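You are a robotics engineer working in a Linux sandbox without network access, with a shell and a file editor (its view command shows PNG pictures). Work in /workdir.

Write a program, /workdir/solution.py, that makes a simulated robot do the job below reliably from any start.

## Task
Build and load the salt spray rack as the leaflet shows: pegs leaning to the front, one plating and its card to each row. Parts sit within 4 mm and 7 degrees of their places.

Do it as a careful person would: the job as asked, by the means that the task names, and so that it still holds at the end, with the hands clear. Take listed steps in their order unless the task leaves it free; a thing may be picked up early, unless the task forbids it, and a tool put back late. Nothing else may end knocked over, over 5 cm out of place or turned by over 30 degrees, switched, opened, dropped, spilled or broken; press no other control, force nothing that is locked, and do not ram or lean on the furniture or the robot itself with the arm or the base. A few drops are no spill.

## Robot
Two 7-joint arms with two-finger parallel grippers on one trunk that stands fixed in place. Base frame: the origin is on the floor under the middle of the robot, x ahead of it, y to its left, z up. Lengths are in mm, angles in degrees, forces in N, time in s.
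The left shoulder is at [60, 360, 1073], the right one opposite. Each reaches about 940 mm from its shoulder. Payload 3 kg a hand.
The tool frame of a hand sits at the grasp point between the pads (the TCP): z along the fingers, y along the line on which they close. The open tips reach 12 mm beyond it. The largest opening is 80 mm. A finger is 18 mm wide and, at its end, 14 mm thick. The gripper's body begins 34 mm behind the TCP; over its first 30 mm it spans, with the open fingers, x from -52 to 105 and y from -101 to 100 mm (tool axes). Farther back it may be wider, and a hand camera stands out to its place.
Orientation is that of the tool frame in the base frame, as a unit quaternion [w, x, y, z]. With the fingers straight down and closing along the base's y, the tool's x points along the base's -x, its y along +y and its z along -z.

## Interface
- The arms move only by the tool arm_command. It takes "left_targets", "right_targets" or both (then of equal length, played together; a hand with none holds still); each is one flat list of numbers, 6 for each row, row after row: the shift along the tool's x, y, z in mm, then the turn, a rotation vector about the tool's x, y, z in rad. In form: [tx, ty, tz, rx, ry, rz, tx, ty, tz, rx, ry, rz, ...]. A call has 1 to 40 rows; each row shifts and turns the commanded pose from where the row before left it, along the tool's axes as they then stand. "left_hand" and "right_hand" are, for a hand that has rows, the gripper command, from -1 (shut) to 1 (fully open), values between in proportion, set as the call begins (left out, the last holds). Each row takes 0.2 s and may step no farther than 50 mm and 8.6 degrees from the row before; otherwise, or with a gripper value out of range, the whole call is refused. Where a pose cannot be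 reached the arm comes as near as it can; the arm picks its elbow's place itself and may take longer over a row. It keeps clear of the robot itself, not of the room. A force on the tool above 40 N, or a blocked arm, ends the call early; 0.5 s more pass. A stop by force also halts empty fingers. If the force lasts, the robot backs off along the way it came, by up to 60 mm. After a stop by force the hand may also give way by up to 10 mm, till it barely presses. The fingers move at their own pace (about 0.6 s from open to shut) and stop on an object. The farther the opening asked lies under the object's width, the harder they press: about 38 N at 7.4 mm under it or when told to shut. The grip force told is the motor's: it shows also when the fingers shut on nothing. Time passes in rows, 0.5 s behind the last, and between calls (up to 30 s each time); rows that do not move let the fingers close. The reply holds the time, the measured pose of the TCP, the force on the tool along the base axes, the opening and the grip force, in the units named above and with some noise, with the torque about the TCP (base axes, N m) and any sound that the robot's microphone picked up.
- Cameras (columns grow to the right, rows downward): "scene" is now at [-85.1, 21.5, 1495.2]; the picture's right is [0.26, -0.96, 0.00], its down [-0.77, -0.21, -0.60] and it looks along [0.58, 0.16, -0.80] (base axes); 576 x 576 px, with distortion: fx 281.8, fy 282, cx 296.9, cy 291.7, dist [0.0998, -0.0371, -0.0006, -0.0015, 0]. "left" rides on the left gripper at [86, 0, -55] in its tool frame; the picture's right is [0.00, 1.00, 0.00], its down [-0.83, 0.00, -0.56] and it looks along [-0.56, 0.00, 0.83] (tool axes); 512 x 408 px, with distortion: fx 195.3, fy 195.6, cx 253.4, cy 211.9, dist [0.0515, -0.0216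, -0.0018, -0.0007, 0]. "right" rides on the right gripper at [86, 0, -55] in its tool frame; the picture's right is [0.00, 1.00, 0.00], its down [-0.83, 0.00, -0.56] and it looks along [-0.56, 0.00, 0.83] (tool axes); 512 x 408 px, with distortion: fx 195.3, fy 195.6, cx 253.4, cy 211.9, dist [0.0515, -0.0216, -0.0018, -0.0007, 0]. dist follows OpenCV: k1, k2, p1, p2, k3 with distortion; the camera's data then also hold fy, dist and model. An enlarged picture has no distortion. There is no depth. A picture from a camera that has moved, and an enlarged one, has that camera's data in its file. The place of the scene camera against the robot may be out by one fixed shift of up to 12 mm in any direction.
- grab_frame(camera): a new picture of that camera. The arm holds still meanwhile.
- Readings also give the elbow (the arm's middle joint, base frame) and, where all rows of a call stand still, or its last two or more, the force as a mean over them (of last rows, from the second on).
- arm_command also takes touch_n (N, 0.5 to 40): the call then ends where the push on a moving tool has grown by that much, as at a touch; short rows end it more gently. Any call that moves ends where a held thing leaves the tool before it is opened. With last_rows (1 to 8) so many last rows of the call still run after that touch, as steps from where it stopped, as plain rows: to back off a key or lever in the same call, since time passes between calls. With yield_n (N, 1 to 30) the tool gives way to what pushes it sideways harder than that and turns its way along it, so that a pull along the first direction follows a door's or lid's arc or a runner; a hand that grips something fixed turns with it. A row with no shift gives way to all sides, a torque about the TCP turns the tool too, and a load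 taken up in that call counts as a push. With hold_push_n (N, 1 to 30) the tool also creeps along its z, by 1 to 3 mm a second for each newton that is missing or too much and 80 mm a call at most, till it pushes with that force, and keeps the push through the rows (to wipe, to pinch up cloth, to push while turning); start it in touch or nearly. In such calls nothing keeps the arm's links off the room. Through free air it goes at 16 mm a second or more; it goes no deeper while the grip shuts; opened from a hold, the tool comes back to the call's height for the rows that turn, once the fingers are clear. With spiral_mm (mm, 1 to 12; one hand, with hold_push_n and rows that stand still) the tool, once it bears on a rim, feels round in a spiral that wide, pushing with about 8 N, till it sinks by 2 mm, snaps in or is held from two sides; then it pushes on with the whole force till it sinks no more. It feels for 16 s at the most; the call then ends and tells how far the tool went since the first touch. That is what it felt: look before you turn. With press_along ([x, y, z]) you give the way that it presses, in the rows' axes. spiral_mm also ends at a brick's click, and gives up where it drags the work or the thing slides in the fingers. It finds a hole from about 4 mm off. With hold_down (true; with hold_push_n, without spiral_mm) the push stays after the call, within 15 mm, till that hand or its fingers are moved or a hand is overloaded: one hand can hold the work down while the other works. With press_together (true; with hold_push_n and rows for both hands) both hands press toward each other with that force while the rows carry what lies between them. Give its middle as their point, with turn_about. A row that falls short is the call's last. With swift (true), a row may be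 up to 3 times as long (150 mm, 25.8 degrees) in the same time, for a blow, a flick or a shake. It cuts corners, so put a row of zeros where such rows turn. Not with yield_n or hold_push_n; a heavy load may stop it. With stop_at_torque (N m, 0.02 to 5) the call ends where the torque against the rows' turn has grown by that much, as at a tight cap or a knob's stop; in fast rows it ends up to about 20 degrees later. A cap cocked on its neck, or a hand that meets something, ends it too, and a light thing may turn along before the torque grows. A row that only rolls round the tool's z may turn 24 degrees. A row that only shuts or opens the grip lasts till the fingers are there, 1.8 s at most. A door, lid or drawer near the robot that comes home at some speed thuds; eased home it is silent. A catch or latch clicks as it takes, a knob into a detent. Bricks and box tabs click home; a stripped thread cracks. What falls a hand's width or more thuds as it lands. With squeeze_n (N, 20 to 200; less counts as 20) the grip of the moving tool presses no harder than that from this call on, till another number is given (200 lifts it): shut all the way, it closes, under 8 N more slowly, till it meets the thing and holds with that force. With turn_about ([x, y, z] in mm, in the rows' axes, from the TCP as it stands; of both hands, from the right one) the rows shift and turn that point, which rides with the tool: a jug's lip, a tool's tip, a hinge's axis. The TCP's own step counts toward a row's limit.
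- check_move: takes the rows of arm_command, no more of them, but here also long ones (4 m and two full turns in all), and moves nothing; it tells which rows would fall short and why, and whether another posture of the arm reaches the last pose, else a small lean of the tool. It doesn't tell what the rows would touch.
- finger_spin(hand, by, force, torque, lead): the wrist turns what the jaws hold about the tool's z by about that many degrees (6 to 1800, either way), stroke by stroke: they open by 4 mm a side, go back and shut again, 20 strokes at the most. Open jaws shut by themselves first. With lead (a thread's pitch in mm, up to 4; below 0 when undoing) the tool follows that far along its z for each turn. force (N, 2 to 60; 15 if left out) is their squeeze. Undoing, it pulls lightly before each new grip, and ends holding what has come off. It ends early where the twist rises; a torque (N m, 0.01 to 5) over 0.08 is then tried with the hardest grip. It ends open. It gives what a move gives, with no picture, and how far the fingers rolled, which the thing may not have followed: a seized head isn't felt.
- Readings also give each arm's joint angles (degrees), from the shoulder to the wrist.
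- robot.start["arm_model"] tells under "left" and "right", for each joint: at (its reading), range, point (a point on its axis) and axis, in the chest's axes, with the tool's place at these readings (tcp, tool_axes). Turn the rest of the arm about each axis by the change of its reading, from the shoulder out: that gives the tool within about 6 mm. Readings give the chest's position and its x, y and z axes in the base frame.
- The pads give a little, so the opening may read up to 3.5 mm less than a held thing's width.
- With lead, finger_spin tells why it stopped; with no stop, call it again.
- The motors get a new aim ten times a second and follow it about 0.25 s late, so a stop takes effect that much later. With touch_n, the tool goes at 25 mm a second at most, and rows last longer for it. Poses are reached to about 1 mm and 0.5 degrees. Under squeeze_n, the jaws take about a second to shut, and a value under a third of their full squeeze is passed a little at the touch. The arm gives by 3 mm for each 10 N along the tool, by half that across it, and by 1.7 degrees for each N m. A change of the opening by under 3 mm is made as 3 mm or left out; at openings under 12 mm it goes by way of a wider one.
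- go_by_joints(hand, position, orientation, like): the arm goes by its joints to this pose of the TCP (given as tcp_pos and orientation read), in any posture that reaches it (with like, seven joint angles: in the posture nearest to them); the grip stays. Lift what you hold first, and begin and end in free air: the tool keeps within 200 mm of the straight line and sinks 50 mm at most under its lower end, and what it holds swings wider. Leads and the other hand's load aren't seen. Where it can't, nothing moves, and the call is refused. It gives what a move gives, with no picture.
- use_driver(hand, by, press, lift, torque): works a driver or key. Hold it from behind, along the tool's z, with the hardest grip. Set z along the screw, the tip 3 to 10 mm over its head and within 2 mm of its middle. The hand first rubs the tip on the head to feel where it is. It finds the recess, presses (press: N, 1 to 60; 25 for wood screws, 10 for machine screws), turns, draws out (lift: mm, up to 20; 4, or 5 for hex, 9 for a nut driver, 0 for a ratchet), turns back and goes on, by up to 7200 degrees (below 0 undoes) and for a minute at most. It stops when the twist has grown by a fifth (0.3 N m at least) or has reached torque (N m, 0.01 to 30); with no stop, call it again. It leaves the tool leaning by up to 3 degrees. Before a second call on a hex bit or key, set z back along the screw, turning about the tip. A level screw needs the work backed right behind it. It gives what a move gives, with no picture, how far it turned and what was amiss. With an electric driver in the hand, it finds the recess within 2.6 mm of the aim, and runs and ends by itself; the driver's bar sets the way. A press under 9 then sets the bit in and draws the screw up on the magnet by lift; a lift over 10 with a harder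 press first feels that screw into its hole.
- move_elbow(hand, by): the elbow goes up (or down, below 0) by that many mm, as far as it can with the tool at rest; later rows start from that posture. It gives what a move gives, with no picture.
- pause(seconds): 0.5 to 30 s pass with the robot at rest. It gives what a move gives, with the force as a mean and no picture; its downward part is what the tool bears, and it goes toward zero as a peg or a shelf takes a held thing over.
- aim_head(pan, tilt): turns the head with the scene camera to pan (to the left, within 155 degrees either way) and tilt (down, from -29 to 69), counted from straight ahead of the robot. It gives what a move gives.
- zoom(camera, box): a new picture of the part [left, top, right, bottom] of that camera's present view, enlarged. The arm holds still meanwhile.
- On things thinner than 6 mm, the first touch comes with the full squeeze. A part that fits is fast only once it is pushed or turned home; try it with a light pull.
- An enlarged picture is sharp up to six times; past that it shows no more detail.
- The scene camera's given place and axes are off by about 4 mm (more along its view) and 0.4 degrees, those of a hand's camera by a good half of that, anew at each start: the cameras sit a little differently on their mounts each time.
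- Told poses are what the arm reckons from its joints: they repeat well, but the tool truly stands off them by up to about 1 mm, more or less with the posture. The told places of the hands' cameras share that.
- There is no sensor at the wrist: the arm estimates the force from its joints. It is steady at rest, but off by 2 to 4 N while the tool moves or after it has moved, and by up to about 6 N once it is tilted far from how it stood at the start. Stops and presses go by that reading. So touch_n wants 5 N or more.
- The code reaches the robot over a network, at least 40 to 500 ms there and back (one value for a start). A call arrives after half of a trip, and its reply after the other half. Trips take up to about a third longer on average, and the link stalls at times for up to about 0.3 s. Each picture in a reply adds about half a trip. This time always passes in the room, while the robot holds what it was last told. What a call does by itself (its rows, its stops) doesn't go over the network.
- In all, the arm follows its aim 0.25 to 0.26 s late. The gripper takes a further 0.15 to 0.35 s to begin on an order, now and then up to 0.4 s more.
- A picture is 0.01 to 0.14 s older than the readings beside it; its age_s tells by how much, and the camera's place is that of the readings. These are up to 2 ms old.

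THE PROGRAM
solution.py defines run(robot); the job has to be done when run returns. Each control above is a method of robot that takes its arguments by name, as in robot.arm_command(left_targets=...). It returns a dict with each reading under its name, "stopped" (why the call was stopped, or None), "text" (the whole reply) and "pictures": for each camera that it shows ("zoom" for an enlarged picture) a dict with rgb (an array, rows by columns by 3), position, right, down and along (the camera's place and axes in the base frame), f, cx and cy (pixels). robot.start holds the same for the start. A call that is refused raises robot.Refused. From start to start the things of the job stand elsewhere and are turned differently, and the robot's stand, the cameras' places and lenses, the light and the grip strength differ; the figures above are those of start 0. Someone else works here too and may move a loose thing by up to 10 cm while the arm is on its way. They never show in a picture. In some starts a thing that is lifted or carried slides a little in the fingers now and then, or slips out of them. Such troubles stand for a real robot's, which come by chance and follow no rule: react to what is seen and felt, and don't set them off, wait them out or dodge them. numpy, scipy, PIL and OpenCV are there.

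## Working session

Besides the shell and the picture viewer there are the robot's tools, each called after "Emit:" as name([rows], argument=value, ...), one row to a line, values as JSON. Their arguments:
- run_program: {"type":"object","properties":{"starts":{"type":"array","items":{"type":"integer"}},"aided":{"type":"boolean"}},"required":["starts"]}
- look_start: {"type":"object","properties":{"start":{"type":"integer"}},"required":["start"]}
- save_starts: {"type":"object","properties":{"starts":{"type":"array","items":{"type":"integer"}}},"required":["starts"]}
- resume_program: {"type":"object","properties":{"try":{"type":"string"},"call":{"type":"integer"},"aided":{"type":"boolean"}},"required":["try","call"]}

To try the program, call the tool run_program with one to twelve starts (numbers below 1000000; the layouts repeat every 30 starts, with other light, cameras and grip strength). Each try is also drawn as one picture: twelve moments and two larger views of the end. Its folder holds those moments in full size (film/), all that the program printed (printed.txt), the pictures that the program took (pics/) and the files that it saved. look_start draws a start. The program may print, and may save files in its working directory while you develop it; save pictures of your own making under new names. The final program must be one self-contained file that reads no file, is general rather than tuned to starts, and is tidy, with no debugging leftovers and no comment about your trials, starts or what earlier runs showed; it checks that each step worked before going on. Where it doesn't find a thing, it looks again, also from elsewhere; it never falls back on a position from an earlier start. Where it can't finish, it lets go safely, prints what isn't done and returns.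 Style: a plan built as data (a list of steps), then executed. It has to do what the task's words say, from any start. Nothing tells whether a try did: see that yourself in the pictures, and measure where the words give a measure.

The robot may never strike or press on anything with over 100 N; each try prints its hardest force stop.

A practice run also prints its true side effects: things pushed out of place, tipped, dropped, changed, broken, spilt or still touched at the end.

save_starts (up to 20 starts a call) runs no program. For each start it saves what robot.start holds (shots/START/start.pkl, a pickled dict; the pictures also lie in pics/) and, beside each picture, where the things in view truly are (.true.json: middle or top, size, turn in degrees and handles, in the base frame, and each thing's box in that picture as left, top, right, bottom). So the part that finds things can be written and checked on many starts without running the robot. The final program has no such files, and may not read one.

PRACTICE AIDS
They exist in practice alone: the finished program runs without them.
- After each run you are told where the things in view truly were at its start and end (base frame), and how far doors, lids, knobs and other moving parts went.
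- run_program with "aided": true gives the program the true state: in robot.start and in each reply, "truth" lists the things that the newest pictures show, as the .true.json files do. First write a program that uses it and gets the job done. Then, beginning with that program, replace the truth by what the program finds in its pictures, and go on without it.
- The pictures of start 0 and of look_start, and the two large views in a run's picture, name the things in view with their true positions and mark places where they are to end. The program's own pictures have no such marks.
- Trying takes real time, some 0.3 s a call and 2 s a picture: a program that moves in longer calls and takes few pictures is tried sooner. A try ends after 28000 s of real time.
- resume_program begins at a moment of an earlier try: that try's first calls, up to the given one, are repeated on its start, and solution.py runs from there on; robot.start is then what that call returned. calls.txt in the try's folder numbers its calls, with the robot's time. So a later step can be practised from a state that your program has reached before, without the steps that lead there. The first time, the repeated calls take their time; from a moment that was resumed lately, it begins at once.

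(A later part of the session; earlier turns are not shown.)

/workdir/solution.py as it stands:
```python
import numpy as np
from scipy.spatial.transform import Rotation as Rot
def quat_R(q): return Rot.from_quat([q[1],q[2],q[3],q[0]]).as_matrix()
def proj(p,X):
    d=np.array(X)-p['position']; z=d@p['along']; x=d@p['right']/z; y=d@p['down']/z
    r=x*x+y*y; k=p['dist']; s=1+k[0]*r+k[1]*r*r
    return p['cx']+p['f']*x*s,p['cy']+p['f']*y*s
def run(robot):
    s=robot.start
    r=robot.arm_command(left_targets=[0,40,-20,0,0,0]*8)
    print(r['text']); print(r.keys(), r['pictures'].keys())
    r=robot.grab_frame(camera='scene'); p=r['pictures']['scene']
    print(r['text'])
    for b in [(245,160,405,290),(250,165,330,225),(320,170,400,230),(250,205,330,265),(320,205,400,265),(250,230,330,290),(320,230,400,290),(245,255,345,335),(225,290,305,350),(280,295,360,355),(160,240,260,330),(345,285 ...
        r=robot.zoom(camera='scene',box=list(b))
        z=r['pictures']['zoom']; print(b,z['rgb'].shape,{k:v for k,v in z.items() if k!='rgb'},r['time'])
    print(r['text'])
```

Emit:
run_program(starts=[0], aided=true)

```text
start 0: the program crashed; ended at 3 s after 3 calls; force stops 0; side effects: none; picture: runs/004_start0/film.png
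truly, at the start (base frame, mm): grey rack base middle [446.0, 163.0, 761.0], turned -86.0 degrees; stepped rack end middle [306.0, 242.0, 790.0], turned 5.0 degrees; stepped rack end middle [316.0, 68.0, 790.0], turned 6.0 degrees; peg bar middle [406.0, 355.0, 768.0], turned 1.0 degrees; silver test nut middle [382.0, -81.0, 768.0], turned -95.0 degrees; silver test nut middle [332.0, -77.0, 768.0], turned -95.0 degrees; silver test nut middle [324.0, -172.0, 768.0], turned -95.0 degrees; silver test nut middle [431.0, -85.0, 768.0], turned -95.0 degrees; blue lot card middle [599.0, -219.0, 775.0], turned -72.0 degrees; peg bar middle [471.0, 436.0, 768.0], turned 8.0 degrees; gold test nut middle [423.0, -181.0, 768.0], turned -95.0 degrees; gold test nut middle [374.0, -177.0, 768.0], turned -95.0 degrees; gold test nut middle [477.0, -137.0, 768.0], turned -95.0 degrees; gold test nut middle [427.0, -133.0, 768.0], turned -95.0 degrees; red lot card middle [568.0, -124.0, 775.0], turned -72.0 degrees; peg bar middle [372.0, 521.0, 768.0], turned 0.0 degrees
truly, at the end (base frame, mm): grey rack base middle [446.0, 163.0, 761.0], turned -86.0 degrees; stepped rack end middle [306.0, 242.0, 790.0], turned 5.0 degrees; stepped rack end middle [316.0, 68.0, 790.0], turned 6.0 degrees; peg bar middle [406.0, 355.0, 768.0], turned 1.0 degrees; silver test nut middle [382.0, -81.0, 768.0], turned -95.0 degrees; silver test nut middle [332.0, -77.0, 768.0], turned -95.0 degrees; silver test nut middle [324.0, -172.0, 768.0], turned -95.0 degrees; silver test nut middle [431.0, -85.0, 768.0], turned -95.0 degrees; blue lot card middle [599.0, -219.0, 775.0], turned -72.0 degrees; peg bar middle [471.0, 436.0, 768.0], turned 8.0 degrees; gold test nut middle [423.0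, -181.0, 768.0], turned -95.0 degrees; gold test nut middle [374.0, -177.0, 768.0], turned -95.0 degrees; gold test nut middle [477.0, -137.0, 768.0], turned -95.0 degrees; gold test nut middle [427.0, -133.0, 768.0], turned -95.0 degrees; red lot card middle [568.0, -124.0, 775.0], turned -72.0 degrees; peg bar middle [372.0, 521.0, 768.0], turned 0.0 degrees
time: 2.3
left_tcp_pos: [616.4, 535.5, 1179.0]
left_orientation: [0.0, 0.001, 1.0, -0.001]
left_contact_force: [-1.4, -0.3, -0.7]
left_moment: [0.0, 0.06, 0.06]
left_width: 80.0
left_gripper_force: 0.0
left_joint angles: [-7.4, 3.8, -10.5, 97.9, 0.9, 78.3, -18.2]
left_elbow: [159.0, 387.8, 1383.0]
right_tcp_pos: [577.0, -382.0, 1038.6]
right_orientation: [0.0, 0.0, 1.0, 0.0]
right_contact_force: [0.2, -0.5, 0.1]
right_moment: [0.28, -0.14, 0.01]
right_width: 80.0
right_gripper_force: 0.0
right_joint angles: [-2.8, -3.1, 0.3, 127.3, 0.0, 55.8, -2.5]
right_elbow: [125.1, -363.0, 1393.0]
left joints allow a turn about the tool's z of: [190.0, -130.0]
chest position: [0.1, -0.3, 1072.9]
chest axes: [[1.0, 0.0001, -0.0001], [-0.0001, 1.0, 0.0002], [0.0001, -0.0002, 1.0]]
head pan, tilt: [15.3, 53.3]
dict_keys(['stopped', 'text', 'time', 'left_tcp_pos', 'left_orientation', 'left_contact_force', 'left_moment', 'left_width', 'left_gripper_force', 'left_joint angles', 'left_elbow', 'right_tcp_pos', 'right_orientation', 'right_contact_force', 'right_moment', 'right_width', 'right_gripper_force', 'right_joint angles', 'right_elbow', "left joints allow a turn about the tool's z of", 'chest position', 'chest axes', 'head pan, tilt', 'truth', 'pictures']) dict_keys([])
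taken
Traceback (most recent call last):
  File "solution.py", line 16, in run
    z=r['pictures']['zoom']; print(b,z['rgb'].shape,{k:v for k,v in z.items() if k!='rgb'},r['time'])
                                                                                           ~^^^^^^^^
KeyError: 'time'
```

```bash
cd /workdir; sed -i "s/,r\['time'\])/)/" solution.py; ls -R runs/004_start0
```

```text
runs/004_start0:
calls.txt
film
film.png
pics
printed.txt
solution.py

runs/004_start0/film:
00_0s.png
01_0s.png
02_0s.png
03_3s.png
04_3s.png
05_3s.png
06_3s.png
07_3s.png
08_3s.png
09_3s.png
10_3s.png
11_3s.png

runs/004_start0/pics:
000_left.json
000_left.png
000_right.json
000_right.png
000_scene.json
000_scene.png
002_scene.json
002_scene.png
003_zoom.json
003_zoom.png
```

Emit:
run_program(starts=[0], aided=true)

```text
start 0: the program ran to its end; ended at 7 s after 15 calls; force stops 0; side effects: none; picture: runs/005_start0/film.png
truly, at the start (base frame, mm): grey rack base middle [446.0, 163.0, 761.0], turned -86.0 degrees; stepped rack end middle [306.0, 242.0, 790.0], turned 5.0 degrees; stepped rack end middle [316.0, 68.0, 790.0], turned 6.0 degrees; peg bar middle [406.0, 355.0, 768.0], turned 1.0 degrees; silver test nut middle [382.0, -81.0, 768.0], turned -95.0 degrees; silver test nut middle [332.0, -77.0, 768.0], turned -95.0 degrees; silver test nut middle [324.0, -172.0, 768.0], turned -95.0 degrees; silver test nut middle [431.0, -85.0, 768.0], turned -95.0 degrees; blue lot card middle [599.0, -219.0, 775.0], turned -72.0 degrees; peg bar middle [471.0, 436.0, 768.0], turned 8.0 degrees; gold test nut middle [423.0, -181.0, 768.0], turned -95.0 degrees; gold test nut middle [374.0, -177.0, 768.0], turned -95.0 degrees; gold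 test nut middle [477.0, -137.0, 768.0], turned -95.0 degrees; gold test nut middle [427.0, -133.0, 768.0], turned -95.0 degrees; red lot card middle [568.0, -124.0, 775.0], turned -72.0 degrees; peg bar middle [372.0, 521.0, 768.0], turned 0.0 degrees
truly, at the end (base frame, mm): grey rack base middle [446.0, 163.0, 761.0], turned -86.0 degrees; stepped rack end middle [306.0, 242.0, 790.0], turned 5.0 degrees; stepped rack end middle [316.0, 68.0, 790.0], turned 6.0 degrees; peg bar middle [406.0, 355.0, 768.0], turned 1.0 degrees; silver test nut middle [382.0, -81.0, 768.0], turned -95.0 degrees; silver test nut middle [332.0, -77.0, 768.0], turned -95.0 degrees; silver test nut middle [324.0, -172.0, 768.0], turned -95.0 degrees; silver test nut middle [431.0, -85.0, 768.0], turned -95.0 degrees; blue lot card middle [599.0, -219.0, 775.0], turned -72.0 degrees; peg bar middle [471.0, 436.0, 768.0], turned 8.0 degrees; gold test nut middle [423.0, -181.0, 768.0], turned -95.0 degrees; gold test nut middle [374.0, -177.0, 768.0], turned -95.0 degrees; gold test nut middle [477.0, -137.0, 768.0], turned -95.0 degrees; gold test nut middle [427.0, -133.0, 768.0], turned -95.0 degrees; red lot card middle [568.0, -124.0, 775.0], turned -72.0 degrees; peg bar middle [372.0, 521.0, 768.0], turned 0.0 degrees
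693.9, 'age_s': 0.045}
(320, 205, 400, 265) (576, 576, 3) {'position': array([ -85.1,   21.5, 1495.2]), 'right': array([ 0.2635, -0.9647,  0.    ]), 'down': array([-0.773 , -0.2111, -0.5982]), 'along': array([ 0.5771,  0.1576, -0.8013]), 'f': 2054.3, 'cx': -167.3, 'cy': 696.5, 'age_s': 0.053}
(250, 230, 330, 290) (576, 576, 3) {'position': array([ -85.1,   21.5, 1495.2]), 'right': array([ 0.2635, -0.9647,  0.    ]), 'down': array([-0.773 , -0.2111, -0.5982]), 'along': array([ 0.5771,  0.1576, -0.8013]), 'f': 2034.2, 'cx': 337.3, 'cy': 515.5, 'age_s': 0.038}
(320, 230, 400, 290) (576, 576, 3) {'position': array([ -85.1,   21.5, 1495.2]), 'right': array([ 0.2635, -0.9647,  0.    ]), 'down': array([-0.773 , -0.2111, -0.5982]), 'along': array([ 0.5771,  0.1576, -0.8013]), 'f': 2054.3, 'cx': -167.9, 'cy': 517.5, 'age_s': 0.036}
(245, 255, 345, 335) (576, 576, 3) {'position': array([ -85.1,   21.5, 1495.2]), 'right': array([ 0.2635, -0.9647,  0.    ]), 'down': array([-0.773 , -0.2111, -0.5982]), 'along': array([ 0.5771,  0.1576, -0.8013]), 'f': 1628.6, 'cx': 298.5, 'cy': 268.9, 'age_s': 0.054}
(225, 290, 305, 350) (576, 576, 3) {'position': array([ -85.1,   21.5, 1495.2]), 'right': array([ 0.2635, -0.9647,  0.    ]), 'down': array([-0.773 , -0.2111, -0.5982]), 'along': array([ 0.5771,  0.1576, -0.8013]), 'f': 2042.2, 'cx': 517.3, 'cy': 83.8, 'age_s': 0.029}
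(280, 295, 360, 355) (576, 576, 3) {'position': array([ -85.1,   21.5, 1495.2]), 'right': array([ 0.2635, -0.9647,  0.    ]), 'down': array([-0.773 , -0.2111, -0.5982]), 'along': array([ 0.5771,  0.1576, -0.8013]), 'f': 2036.2, 'cx': 121.9, 'cy': 48.7, 'age_s': 0.047}
(160, 240, 260, 330) (576, 576, 3) {'position': array([ -85.1,   21.5, 1495.2]), 'right': array([ 0.2635, -0.9647,  0.    ]), 'down': array([-0.773 , -0.2111, -0.5982]), 'along': array([ 0.5771,  0.1576, -0.8013]), 'f': 1670.7, 'cx': 793.3, 'cy': 327.0, 'age_s': 0.055}
(345, 285, 425, 370) (576, 576, 3) {'position': array([ -85.1,   21.5, 1495.2]), 'right': array([ 0.2635, -0.9647,  0.    ]), 'down': array([-0.773 , -0.2111, -0.5982]), 'along': array([ 0.5771,  0.1576, -0.8013]), 'f': 1927.8, 'cx': -306.1, 'cy': 45.6, 'age_s': 0.029}
(375, 260, 435, 300) (576, 576, 3) {'position': array([ -85.1,   21.5, 1495.2]), 'right': array([ 0.2635, -0.9647,  0.    ]), 'down': array([-0.773 , -0.2111, -0.5982]), 'along': array([ 0.5771,  0.1576, -0.8013]), 'f': 2796.6, 'cx': -769.4, 'cy': 402.9, 'age_s': 0.048}
9.92 times; it has an f, cx and cy of its own
```

```bash
cd /workdir; cat > mont.py <<'E'
import sys,cv2,numpy as np
def mont(files,out,cols=3,scale=1.0):
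    ims=[cv2.imread(f) if isinstance(f,str) else f for f in files]
    ims=[cv2.resize(i,None,fx=scale,fy=scale,interpolation=cv2.INTER_AREA if scale<1 else cv2.INTER_CUBIC) for i in ims]
    h=max(i.shape[0] for i in ims); w=max(i.shape[1] for i in ims)
    rows=(len(ims)+cols-1)//cols
    M=np.zeros((rows*h,cols*w,3),np.uint8)
    for k,i in enumerate(ims):
        M[k//cols*h:k//cols*h+i.shape[0],k%cols*w:k%cols*w+i.shape[1]]=i
        if isinstance(files[k],str): cv2.putText(M,files[k].split('/')[-1][:-4],(k%cols*w+3,k//cols*h+14),0,0.45,(0,255,255),1)
    cv2.imwrite(out,M)
if __name__=='__main__':
    mont(sys.argv[4:],sys.argv[1],int(sys.argv[2]),float(sys.argv[3]))
E
P=runs/005_start0/pics; python3 mont.py pics/m.png 2 1.3 $P/00[4-7]_zoom.png;  python3 mont.py pics/m2.png 3 1 $P/00[3]_zoom.png $P/00[89]_zoom.png $P/01*_zoom.png; cat $P/003_zoom.json; ls $P
```

```text
{"position": [-85.1, 21.5, 1495.2], "right": [0.2635, -0.9647, 0.0], "down": [-0.773, -0.2111, -0.5982], "along": [0.5771, 0.1577, -0.8013], "f": 1024.1, "cx": 187.7, "cy": 525.3, "age_s": 0.047}000_left.json
000_left.png
000_right.json
000_right.png
000_scene.json
000_scene.png
002_scene.json
002_scene.png
003_zoom.json
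003_zoom.png
004_zoom.json
004_zoom.png
005_zoom.json
005_zoom.png
006_zoom.json
006_zoom.png
007_zoom.json
007_zoom.png
008_zoom.json
008_zoom.png
009_zoom.json
009_zoom.png
010_zoom.json
010_zoom.png
011_zoom.json
011_zoom.png
012_zoom.json
012_zoom.png
013_zoom.json
013_zoom.png
014_zoom.json
014_zoom.png
015_zoom.json
015_zoom.png
```

View /workdir/pics/m.png

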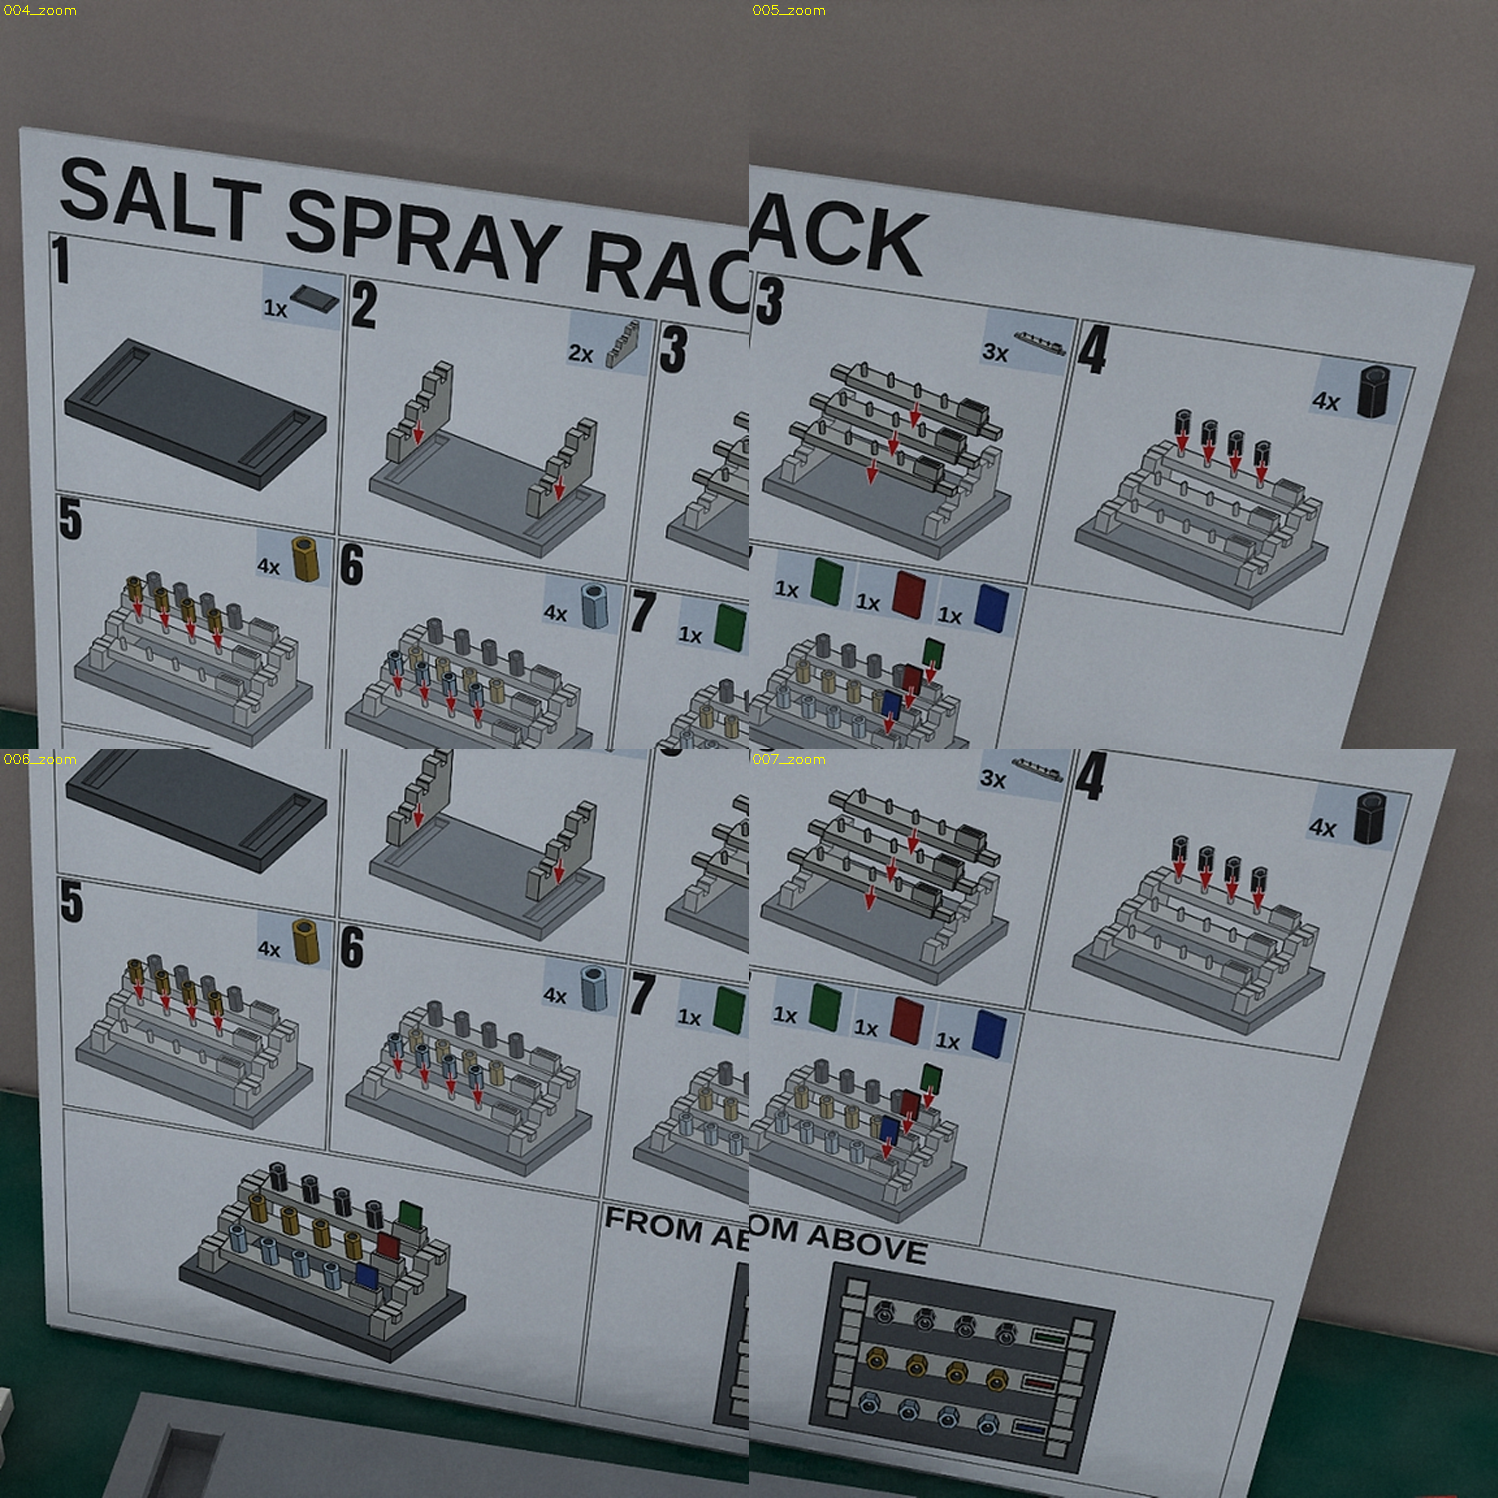

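View /workdir/pics/m2.png

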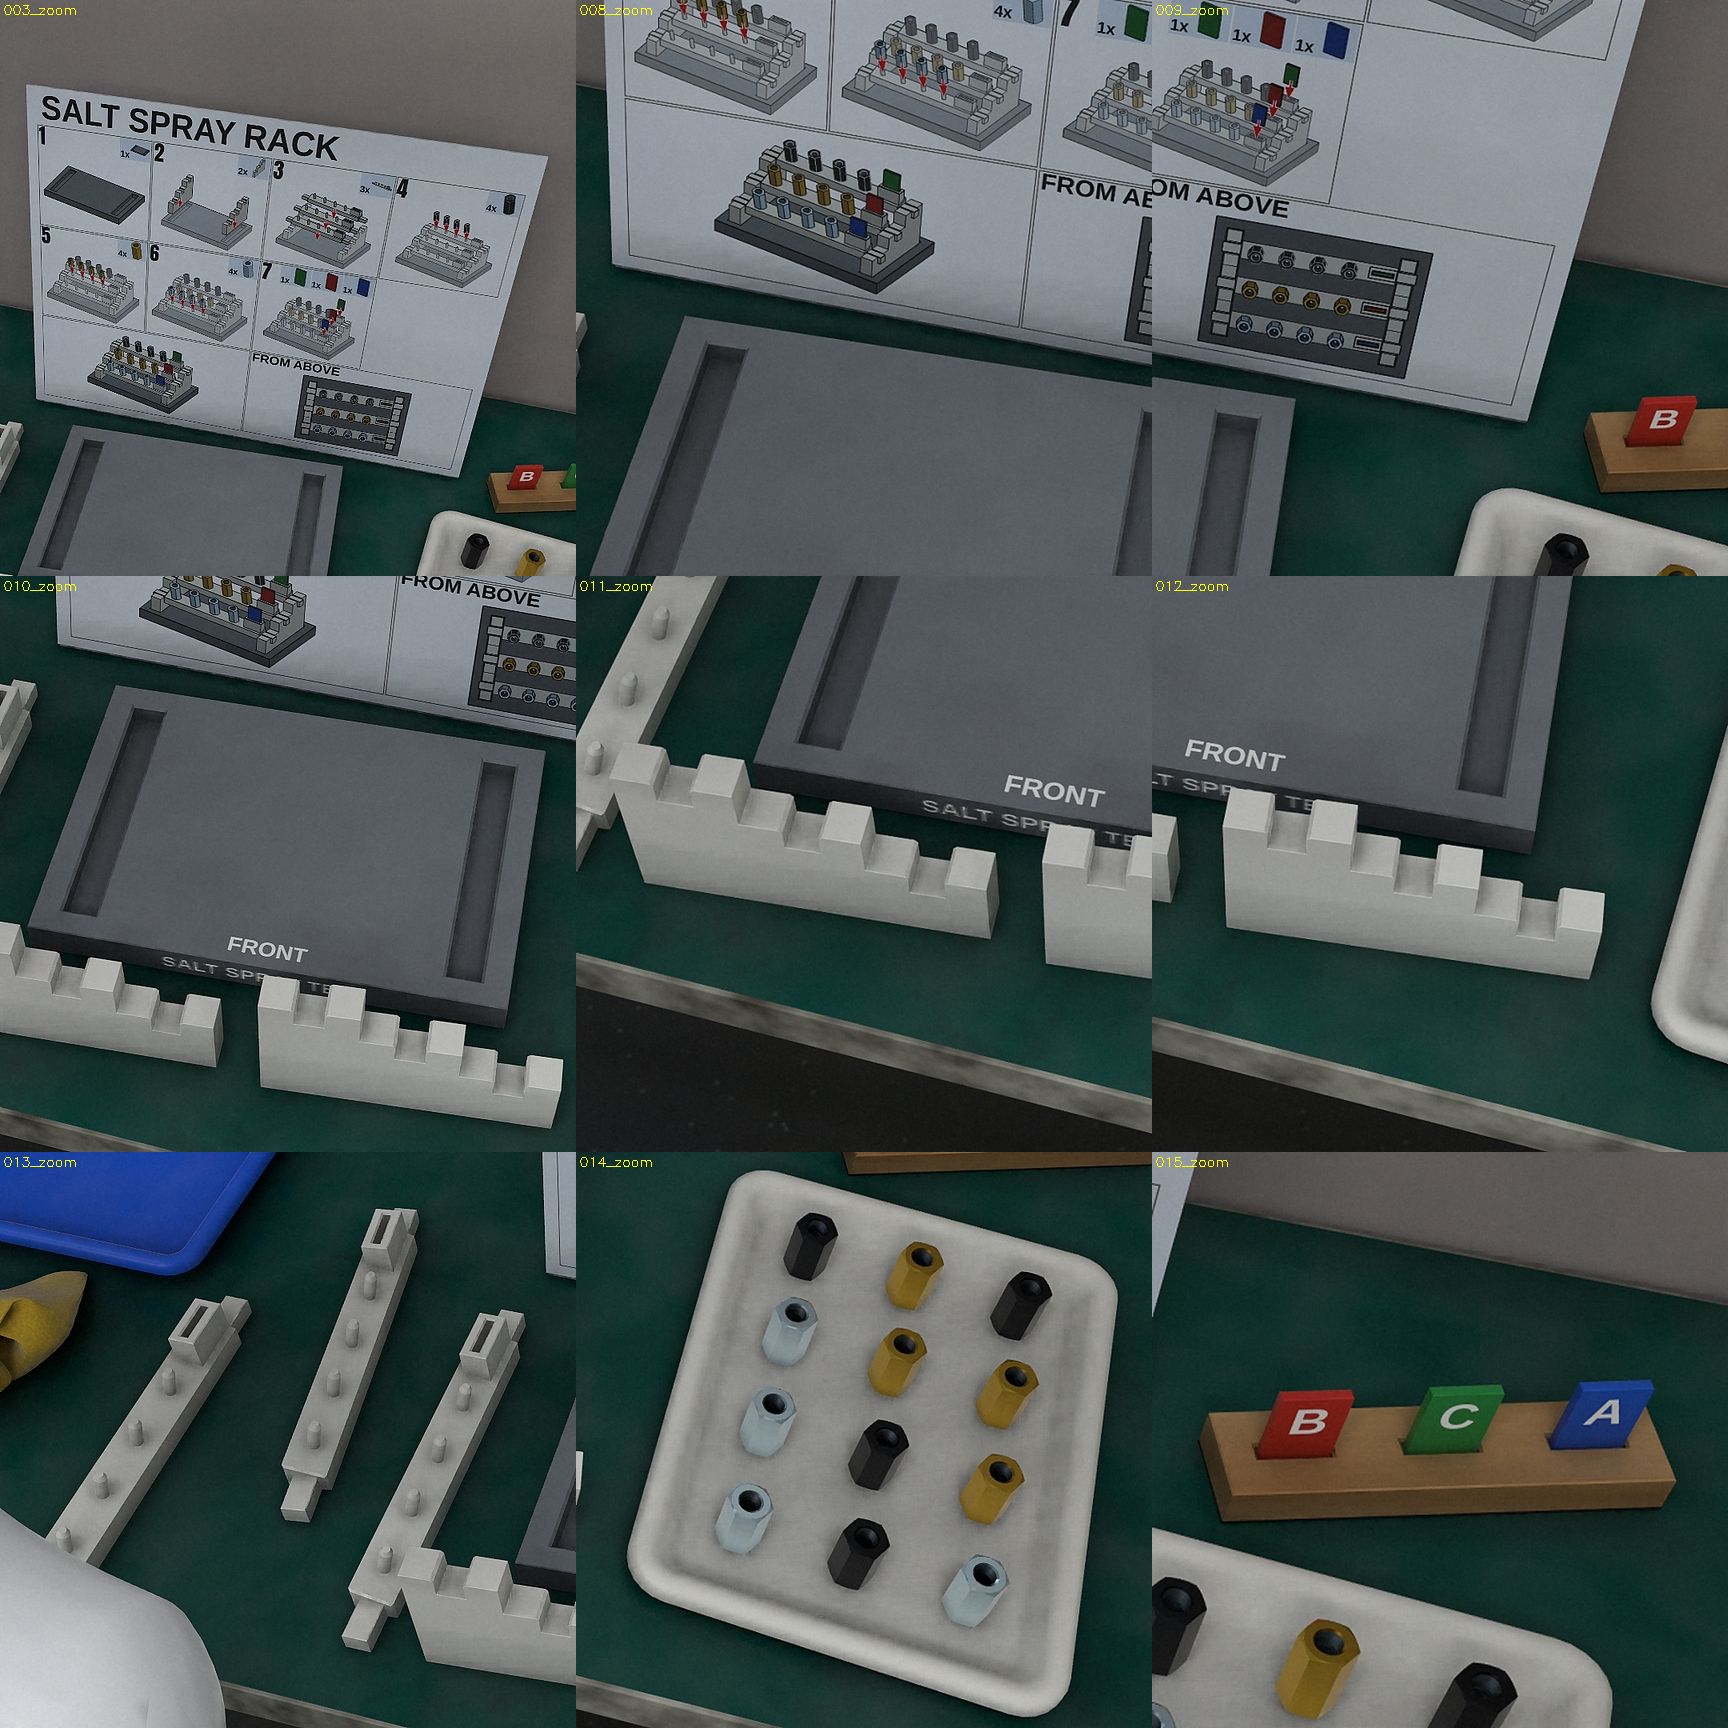

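```bash
cd /workdir; cat > cam0.py <<'E'
import json,numpy as np,cv2
class C:
    def __init__(s,f):
        j=json.load(open(f+'.json')); s.j=j
        s.p=np.array(j['position']); s.R=np.array([j['right'],j['down'],j['along']]).T
        s.f=j['f']; s.cx=j['cx']; s.cy=j['cy']; s.im=cv2.imread(f+'.png')
    def ray(s,u,v): return s.R@np.array([(u-s.cx)/s.f,(v-s.cy)/s.f,1])
    def onz(s,u,v,z): d=s.ray(u,v); return s.p+d*(z-s.p[2])/d[2]
E
python3 - <<'E'
from cam0 import *
np.set_printoptions(precision=1,suppress=True)
c=C('runs/005_start0/pics/003_zoom')
bl=c.onz(37,399,750); br=c.onz(459,476,750); print(bl,br,np.linalg.norm(bl-br))
ax=(br-bl)/np.linalg.norm(br-bl)
for (u,v),b in (((27,85),bl),((547,156),br)):
    d=c.ray(u,v); t=((b-c.p)@ax)/(d@ax); print('top',c.p+t*d, np.linalg.norm(c.p+t*d-b))
print('base back',c.onz(73,426,772),c.onz(342,466,772))
print('wall',c.onz(0,305,750),c.onz(575,413,750))
c=C('runs/005_start0/pics/010_zoom')
print([c.onz(u,v-576,772) for u,v in [(116,686),(545,751),(509,1009),(28,927)]])
print([c.onz(u,v-576,772) for u,v in [(133,708),(167,712),(97,916),(61,912),(481,761),(516,766),(482,984),(444,979)]])
E
```

```text
[564.  355.1 750. ] [574.8 -63.1 750. ] 418.349773525488
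top [ 643.7  357.2 1038.4] 299.22654858642875
top [ 661.3  -60.9 1034.3] 297.1705892768874
base back [520.6 300.  772. ] [539.   44.7 772. ]
wall [685.  442.4 750. ] [ 686.2 -164.9  750. ]
[array([521.3, 300.2, 772. ]), array([538.8,  43.9, 772. ]), array([362.5,  31.3, 772. ]), array([344.9, 288.7, 772. ])]
[array([507.4, 284.8, 772. ]), array([509.7, 264.4, 772. ]), array([361.3, 255.5, 772. ]), array([358.7, 275.1, 772. ]), array([521.7,  78.2, 772. ]), array([523.3,  58. , 772. ]), array([373.7,  47.7, 772. ]), array([371.5,  67.4, 772. ])]
```

View /workdir/runs/005_start0/film.png

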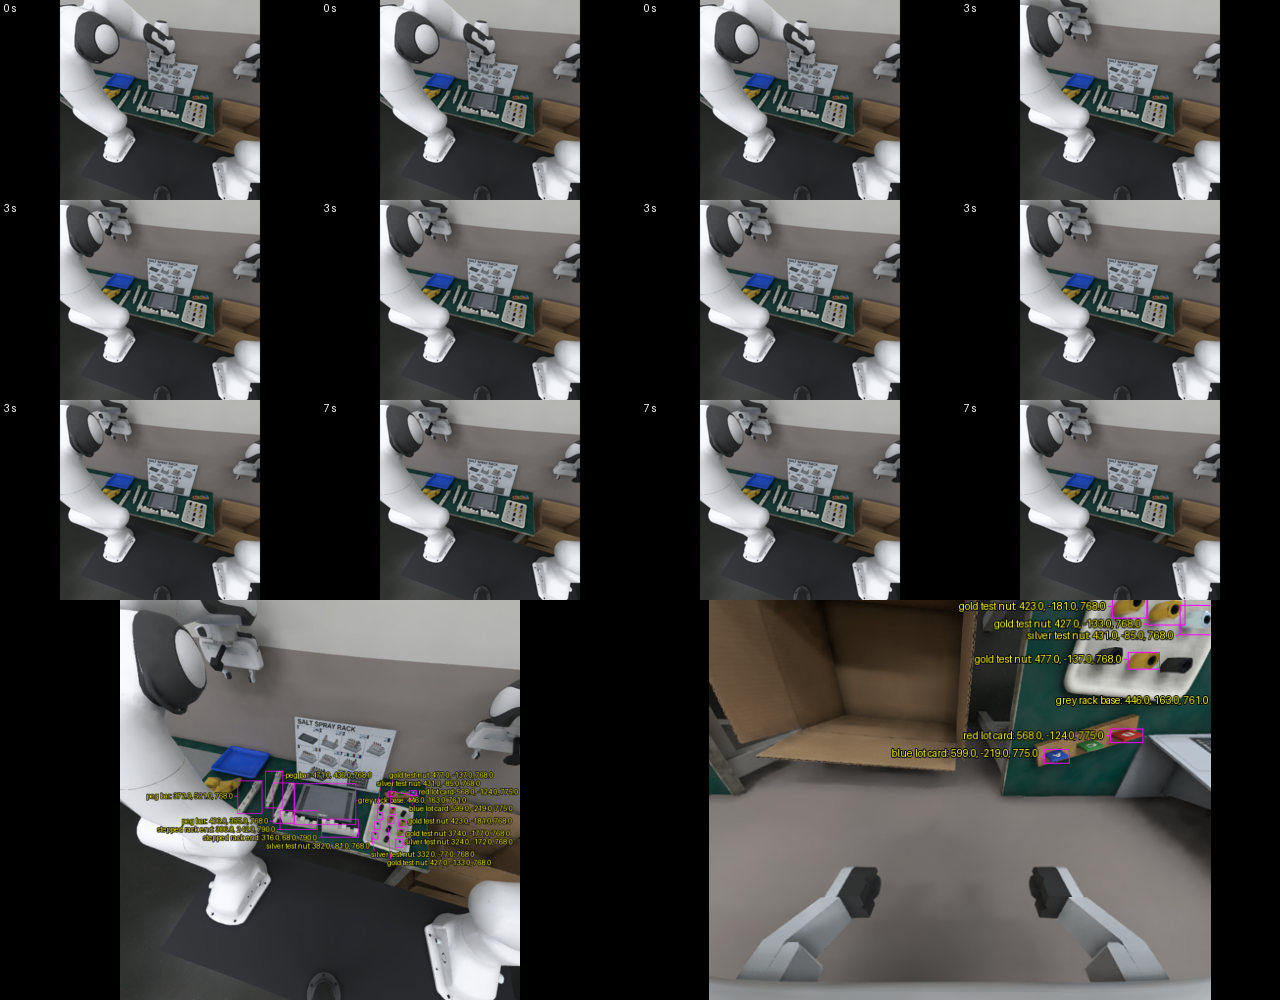

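```bash
cd /workdir; cat > devlib.py <<'E'
import numpy as np, json, time
from scipy.spatial.transform import Rotation as Rot
def quat_R(q): return Rot.from_quat([q[1],q[2],q[3],q[0]]).as_matrix()
def rz(a): return Rot.from_euler('z',a,degrees=True).as_matrix()
def ry(a): return Rot.from_euler('y',a,degrees=True).as_matrix()
def rx(a): return Rot.from_euler('x',a,degrees=True).as_matrix()
DOWN=np.diag([-1.,1,-1])
def tool(yaw=0,pitch=0,roll=0): return rz(yaw)@DOWN@ry(pitch)@rx(roll)
class Dev:
    def __init__(s,robot):
        s.robot=robot; s.r=robot.start; s.mount={}; s.intr={}
        for h in('left','right','scene'):
            p=robot.start['pictures'].get(h)
            if p is None: continue
            s.intr[h]=p
        s.log=[]
    def pose(s,h): return np.array(s.r[h+'_tcp_pos'],float),quat_R(s.r[h+'_orientation'])
    def move(s,h,pos,R=None,step=45,turn=8,**kw):
        p0,R0=s.pose(h); R=R0 if R is None else R; pos=np.array(pos,float)
        rv=Rot.from_matrix(R0.T@R).as_rotvec()
        n=int(max(1,np.ceil(np.linalg.norm(pos-p0)/step),np.ceil(np.degrees(np.linalg.norm(rv))/turn)))
        rows=[];Rc=R0
        for i in range(n):
            rows+=list(Rc.T@(pos-p0)/n)+list(rv/n); Rc=Rc@Rot.from_rotvec(rv/n).as_matrix()
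        s.r=s.robot.arm_command(**{h+'_targets':[float(x) for x in rows]},**kw)
        p1,R1=s.pose(h)
        print('move',h,pos.round(1),'err',(p1-pos).round(1),np.degrees(Rot.from_matrix(R.T@R1).as_rotvec()).round(2),s.r['stopped'],s.r[h+'_joint angles'],s.r['time'])
        return s.r
    def grip(s,h,w,**kw):
        s.r=s.robot.arm_command(**{h+'_targets':[0]*6,h+'_hand':w/40-1},**kw); print('grip',w,s.r[h+'_width'],s.r[h+'_gripper_force'],s.r['time'])
    def look(s,h,T,R,d,ang=34,side=0):
        dirn=ry(-ang)@np.array([0,0,1.]); 
        c=np.array(T)-R@dirn*d
        return s.move(h,c-R@np.array([86,side,-55.]),R)
    def zoom(s,h,T,k,tag=''):
        i=s.intr[h]
        if h=='scene': c=i['position']; Rc=np.array([i['right'],i['down'],i['along']]).T
        else:
            p,R=s.pose(h); c=p+R@np.array([86,0,-55.]); Rc=R@np.array([[0,1,0],[-.826,0,-.563],[-.563,0,.826]]).T
        d=Rc.T@(np.array(T)-c); x=d[:2]/d[2]; r=x@x; x=x*(1+i['dist'][0]*r+i['dist'][1]*r*r)
        u,v=i['cx']+i['f']*x[0],i['cy']+i['f']*x[1]
        H,W=i['rgb'].shape[:2]; w,hh=W/k/2,H/k/2
        u=np.clip(u,w,W-w); v=np.clip(v,hh,H-hh)
        r=s.robot.zoom(camera=h,box=[float(u-w),float(v-hh),float(u+w),float(v+hh)])
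        z=r['pictures']['zoom']; print('zoom',tag,z['rgb'].shape,z['f'],z['cx'],z['cy'])
        return z
E
cat > body.py <<'E'
def run(robot):
    D=Dev(robot); h='left'
    t0=time.time()
    D.move(h,[430,216,1100])
    B=np.array([446,163,772.])
    for yaw,pitch,d,ang in [(0,0,260,30),(0,15,230,34),(60,10,250,30),(-60,10,250,30),(-100,10,250,30)]:
        D.look(h,B,tool(yaw,pitch),d,ang); D.zoom(h,B,1.5,'base')
    D.look(h,B,tool(0,15),200,30)
    for dx in(-70,70):
        D.zoom(h,B+[dx,105,0],5,'slot')
    E=np.array([306,242,800.])
    for yaw,pitch,d,ang in [(0,-10,200,45),(0,30,200,34),(-60,0,220,40),(60,0,220,40)]:
        D.look(h,E,tool(yaw,pitch),d,ang); D.zoom(h,E,2.4,'end')
        D.zoom(h,E+[0,45,20],5,'end');D.zoom(h,E+[0,-45,-10],5,'end')
    P=np.array([372,521,770.])
    D.move(h,[372,500,1000],tool(0,0))
    for yaw,pitch,d,ang in [(0,0,240,40),(90,30,190,34),(90,-10,200,45),(-80,-10,200,45)]:
        D.look(h,P,tool(yaw,pitch),d,ang); D.zoom(h,P,1.7,'bar')
        D.zoom(h,P+[85,0,0],5,'bar');D.zoom(h,P+[-85,0,0],5,'bar')
    D.move(h,[330,100,1080],tool(0,0))
    for yaw,w in[(0,80),(45,80),(90,80),(-90,80),(-90,20),(0,20)]:
        D.move(h,[330,100,1080],tool(yaw,35) if 0 else ry(-0)@tool(yaw,0),left_hand=w/40-1); D.zoom('scene',[330,100,1130],3,'hand')
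    h='right'
    N=np.array([400,-130,780.])
    D.move('left',[400,450,1080],tool(0,0))
    D.move(h,[400,-250,1040])
    for yaw,pitch,d,ang in [(0,10,220,30),(60,20,160,30)]:
        D.look(h,N,tool(yaw,pitch),d,ang); D.zoom(h,N,1.7,'nuts'); D.zoom(h,[427,-133,775],6,'nuts'); D.zoom(h,[382,-81,775],6,'nuts')
    K=np.array([583,-171,785.])
    for yaw,pitch,d,ang in [(18,0,200,40),(18,25,180,30),(60,0,200,40)]:
        D.look(h,K,tool(yaw,pitch),d,ang); D.zoom(h,K,2.2,'cards'); D.zoom(h,K,6,'cards')
    print(time.time()-t0)
E
cat devlib.py body.py > solution.py
```

```text
(no output)
```

Emit:
run_program(starts=[0])

```text
start 0: the program ran to its end; ended at 92 s after 79 calls; force stops 0; side effects: none; picture: runs/006_start0/film.png
truly, at the start (base frame, mm): grey rack base middle [446.0, 163.0, 761.0], turned -86.0 degrees; stepped rack end middle [306.0, 242.0, 790.0], turned 5.0 degrees; stepped rack end middle [316.0, 68.0, 790.0], turned 6.0 degrees; peg bar middle [406.0, 355.0, 768.0], turned 1.0 degrees; silver test nut middle [382.0, -81.0, 768.0], turned -95.0 degrees; silver test nut middle [332.0, -77.0, 768.0], turned -95.0 degrees; silver test nut middle [324.0, -172.0, 768.0], turned -95.0 degrees; silver test nut middle [431.0, -85.0, 768.0], turned -95.0 degrees; blue lot card middle [599.0, -219.0, 775.0], turned -72.0 degrees; peg bar middle [471.0, 436.0, 768.0], turned 8.0 degrees; gold test nut middle [423.0, -181.0, 768.0], turned -95.0 degrees; gold test nut middle [374.0, -177.0, 768.0], turned -95.0 degrees; gold test nut middle [477.0, -137.0, 768.0], turned -95.0 degrees; gold test nut middle [427.0, -133.0, 768.0], turned -95.0 degrees; red lot card middle [568.0, -124.0, 775.0], turned -72.0 degrees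; peg bar middle [372.0, 521.0, 768.0], turned 0.0 degrees
truly, at the end (base frame, mm): grey rack base middle [446.0, 163.0, 761.0], turned -86.0 degrees; stepped rack end middle [306.0, 242.0, 790.0], turned 5.0 degrees; stepped rack end middle [316.0, 68.0, 790.0], turned 6.0 degrees; peg bar middle [406.0, 355.0, 768.0], turned 1.0 degrees; silver test nut middle [382.0, -81.0, 768.0], turned -95.0 degrees; silver test nut middle [332.0, -77.0, 768.0], turned -95.0 degrees; silver test nut middle [324.0, -172.0, 768.0], turned -95.0 degrees; silver test nut middle [431.0, -85.0, 768.0], turned -95.0 degrees; blue lot card middle [599.0, -219.0, 775.0], turned -72.0 degrees; peg bar middle [471.0, 436.0, 768.0], turned 8.0 degrees; gold test nut middle [423.0, -181.0, 768.0], turned -95.0 degrees; gold test nut middle [374.0, -177.0, 768.0], turned -95.0 degrees; gold test nut middle [477.0, -137.0, 768.0], turned -95.0 degrees; gold test nut middle [427.0, -133.0, 768.0], turned -95.0 degrees; red lot card middle [568.0, -124.0, 775.0], turned -72.0 degrees; peg bar middle [372.0, 521.0, 768.0], turned 0.0 degrees
 -0.11] None [-39.0, -80.1, 57.6, 141.9, 58.1, 101.1, -6.9] 57.1
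zoom hand (576, 576, 3) 856.1 235.7 469.5
move left [ 330.  100. 1080.] err [ 0.2  0.  -0.1] [ 0.09 -0.21 -0.28] None [-40.8, -82.9, 57.6, 141.6, 59.4, 103.2, 37.1] 59.3
zoom hand (576, 576, 3) 856.1 235.7 469.5
move left [ 330.  100. 1080.] err [ 0.6  0.2 -0.4] [-0.08 -0.08  0.4 ] None [-41.2, -83.0, 57.6, 141.4, 59.5, 103.7, 81.2] 61.6
zoom hand (576, 576, 3) 856.1 235.7 469.5
move left [ 330.  100. 1080.] err [ 0.9 -0.3 -0.5] [ 0.16 -0.16  0.32] None [-15.2, -50.4, 49.9, 145.2, 37.6, 76.2, -78.9] 67.3
zoom hand (576, 576, 3) 856.1 235.7 469.5
move left [ 330.  100. 1080.] err [-0.8 -0.8  0.5] [ 0.08 -0.24 -0.49] None [-15.0, -50.8, 49.8, 145.3, 37.7, 76.5, -78.1] 70.0
zoom hand (576, 576, 3) 856.1 235.7 469.5
move left [ 330.  100. 1080.] err [-0.3  0.7 -0.3] [-0.34 -0.23 -0.23] None [-30.4, -68.0, 56.8, 143.3, 50.6, 90.0, -0.1] 73.5
zoom hand (576, 576, 3) 856.1 235.7 469.5
move left [ 400.  450. 1080.] err [ 2.4 -0.4 -0.9] [0.46 0.23 0.46] None [-58.4, -45.0, 38.0, 149.4, 27.7, 71.5, -39.6] 76.2
move right [ 400. -250. 1040.] err [-0.3  0.3 -0.9] [ 0.11 -0.23  0.  ] None [7.1, -32.8, 10.8, 155.0, 6.7, 57.4, 12.6] 77.9
move right [ 399.9 -130.   917.6] err [-0.8  0.5  1.1] [ 0.02  0.33 -0.23] None [12.1, -4.6, 20.6, 147.4, 9.9, 46.0, 25.0] 79.4
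zoom nuts (410, 512, 3) 339.4 256.3 226.7
zoom nuts (410, 512, 3) 1175.2 274.2 168.7
zoom nuts (410, 512, 3) 1181.4 -5.5 386.1
move right [ 417.1 -100.4  856.5] err [ 0.8 -0.1 -0.5] [ 0.03 -0.03  0.05] None [15.4, 14.3, 22.5, 134.7, -16.3, 52.1, -9.5] 82.8
zoom nuts (410, 512, 3) 339.5 253.8 228.9
zoom nuts (410, 512, 3) 1178.9 425.0 224.1
zoom nuts (410, 512, 3) 1180.7 -23.5 73.9
move right [ 542.5 -184.2  883.2] err [-0.1 -0.5  0.6] [-0.43 -0.18  0.51] None [5.8, 12.0, 13.8, 134.9, -4.4, 33.4, 5.4] 85.8
zoom cards (410, 512, 3) 436.2 255.4 162.8
zoom cards (410, 512, 3) 1173.9 255.1 90.3
move right [ 620.1 -158.9  878.1] err [-37.3  -7.1   2.2] [ 0.33 -8.77  0.06] stopped in row 4 (right hand): the arm was blocked (hand on something outside); the commanded pose is now the measured one [8.1, 25.4, 13.0, 111.6, -5.9, 60.1, 6.3] 88.8
zoom cards (410, 512, 3) 436.2 265.4 182.9
zoom cards (410, 512, 3) 1175.2 282.8 145.8
move right [ 561.7 -207.9  883.2] err [-0.   0.1 -0. ] [ 0.2   0.11 -0.26] None [-1.9, 13.9, 18.4, 132.6, -8.2, 34.4, -37.5] 91.4
zoom cards (410, 512, 3) 436.2 255.4 161.3
zoom cards (410, 512, 3) 1173.9 255.1 86.2
83.86751794815063
```

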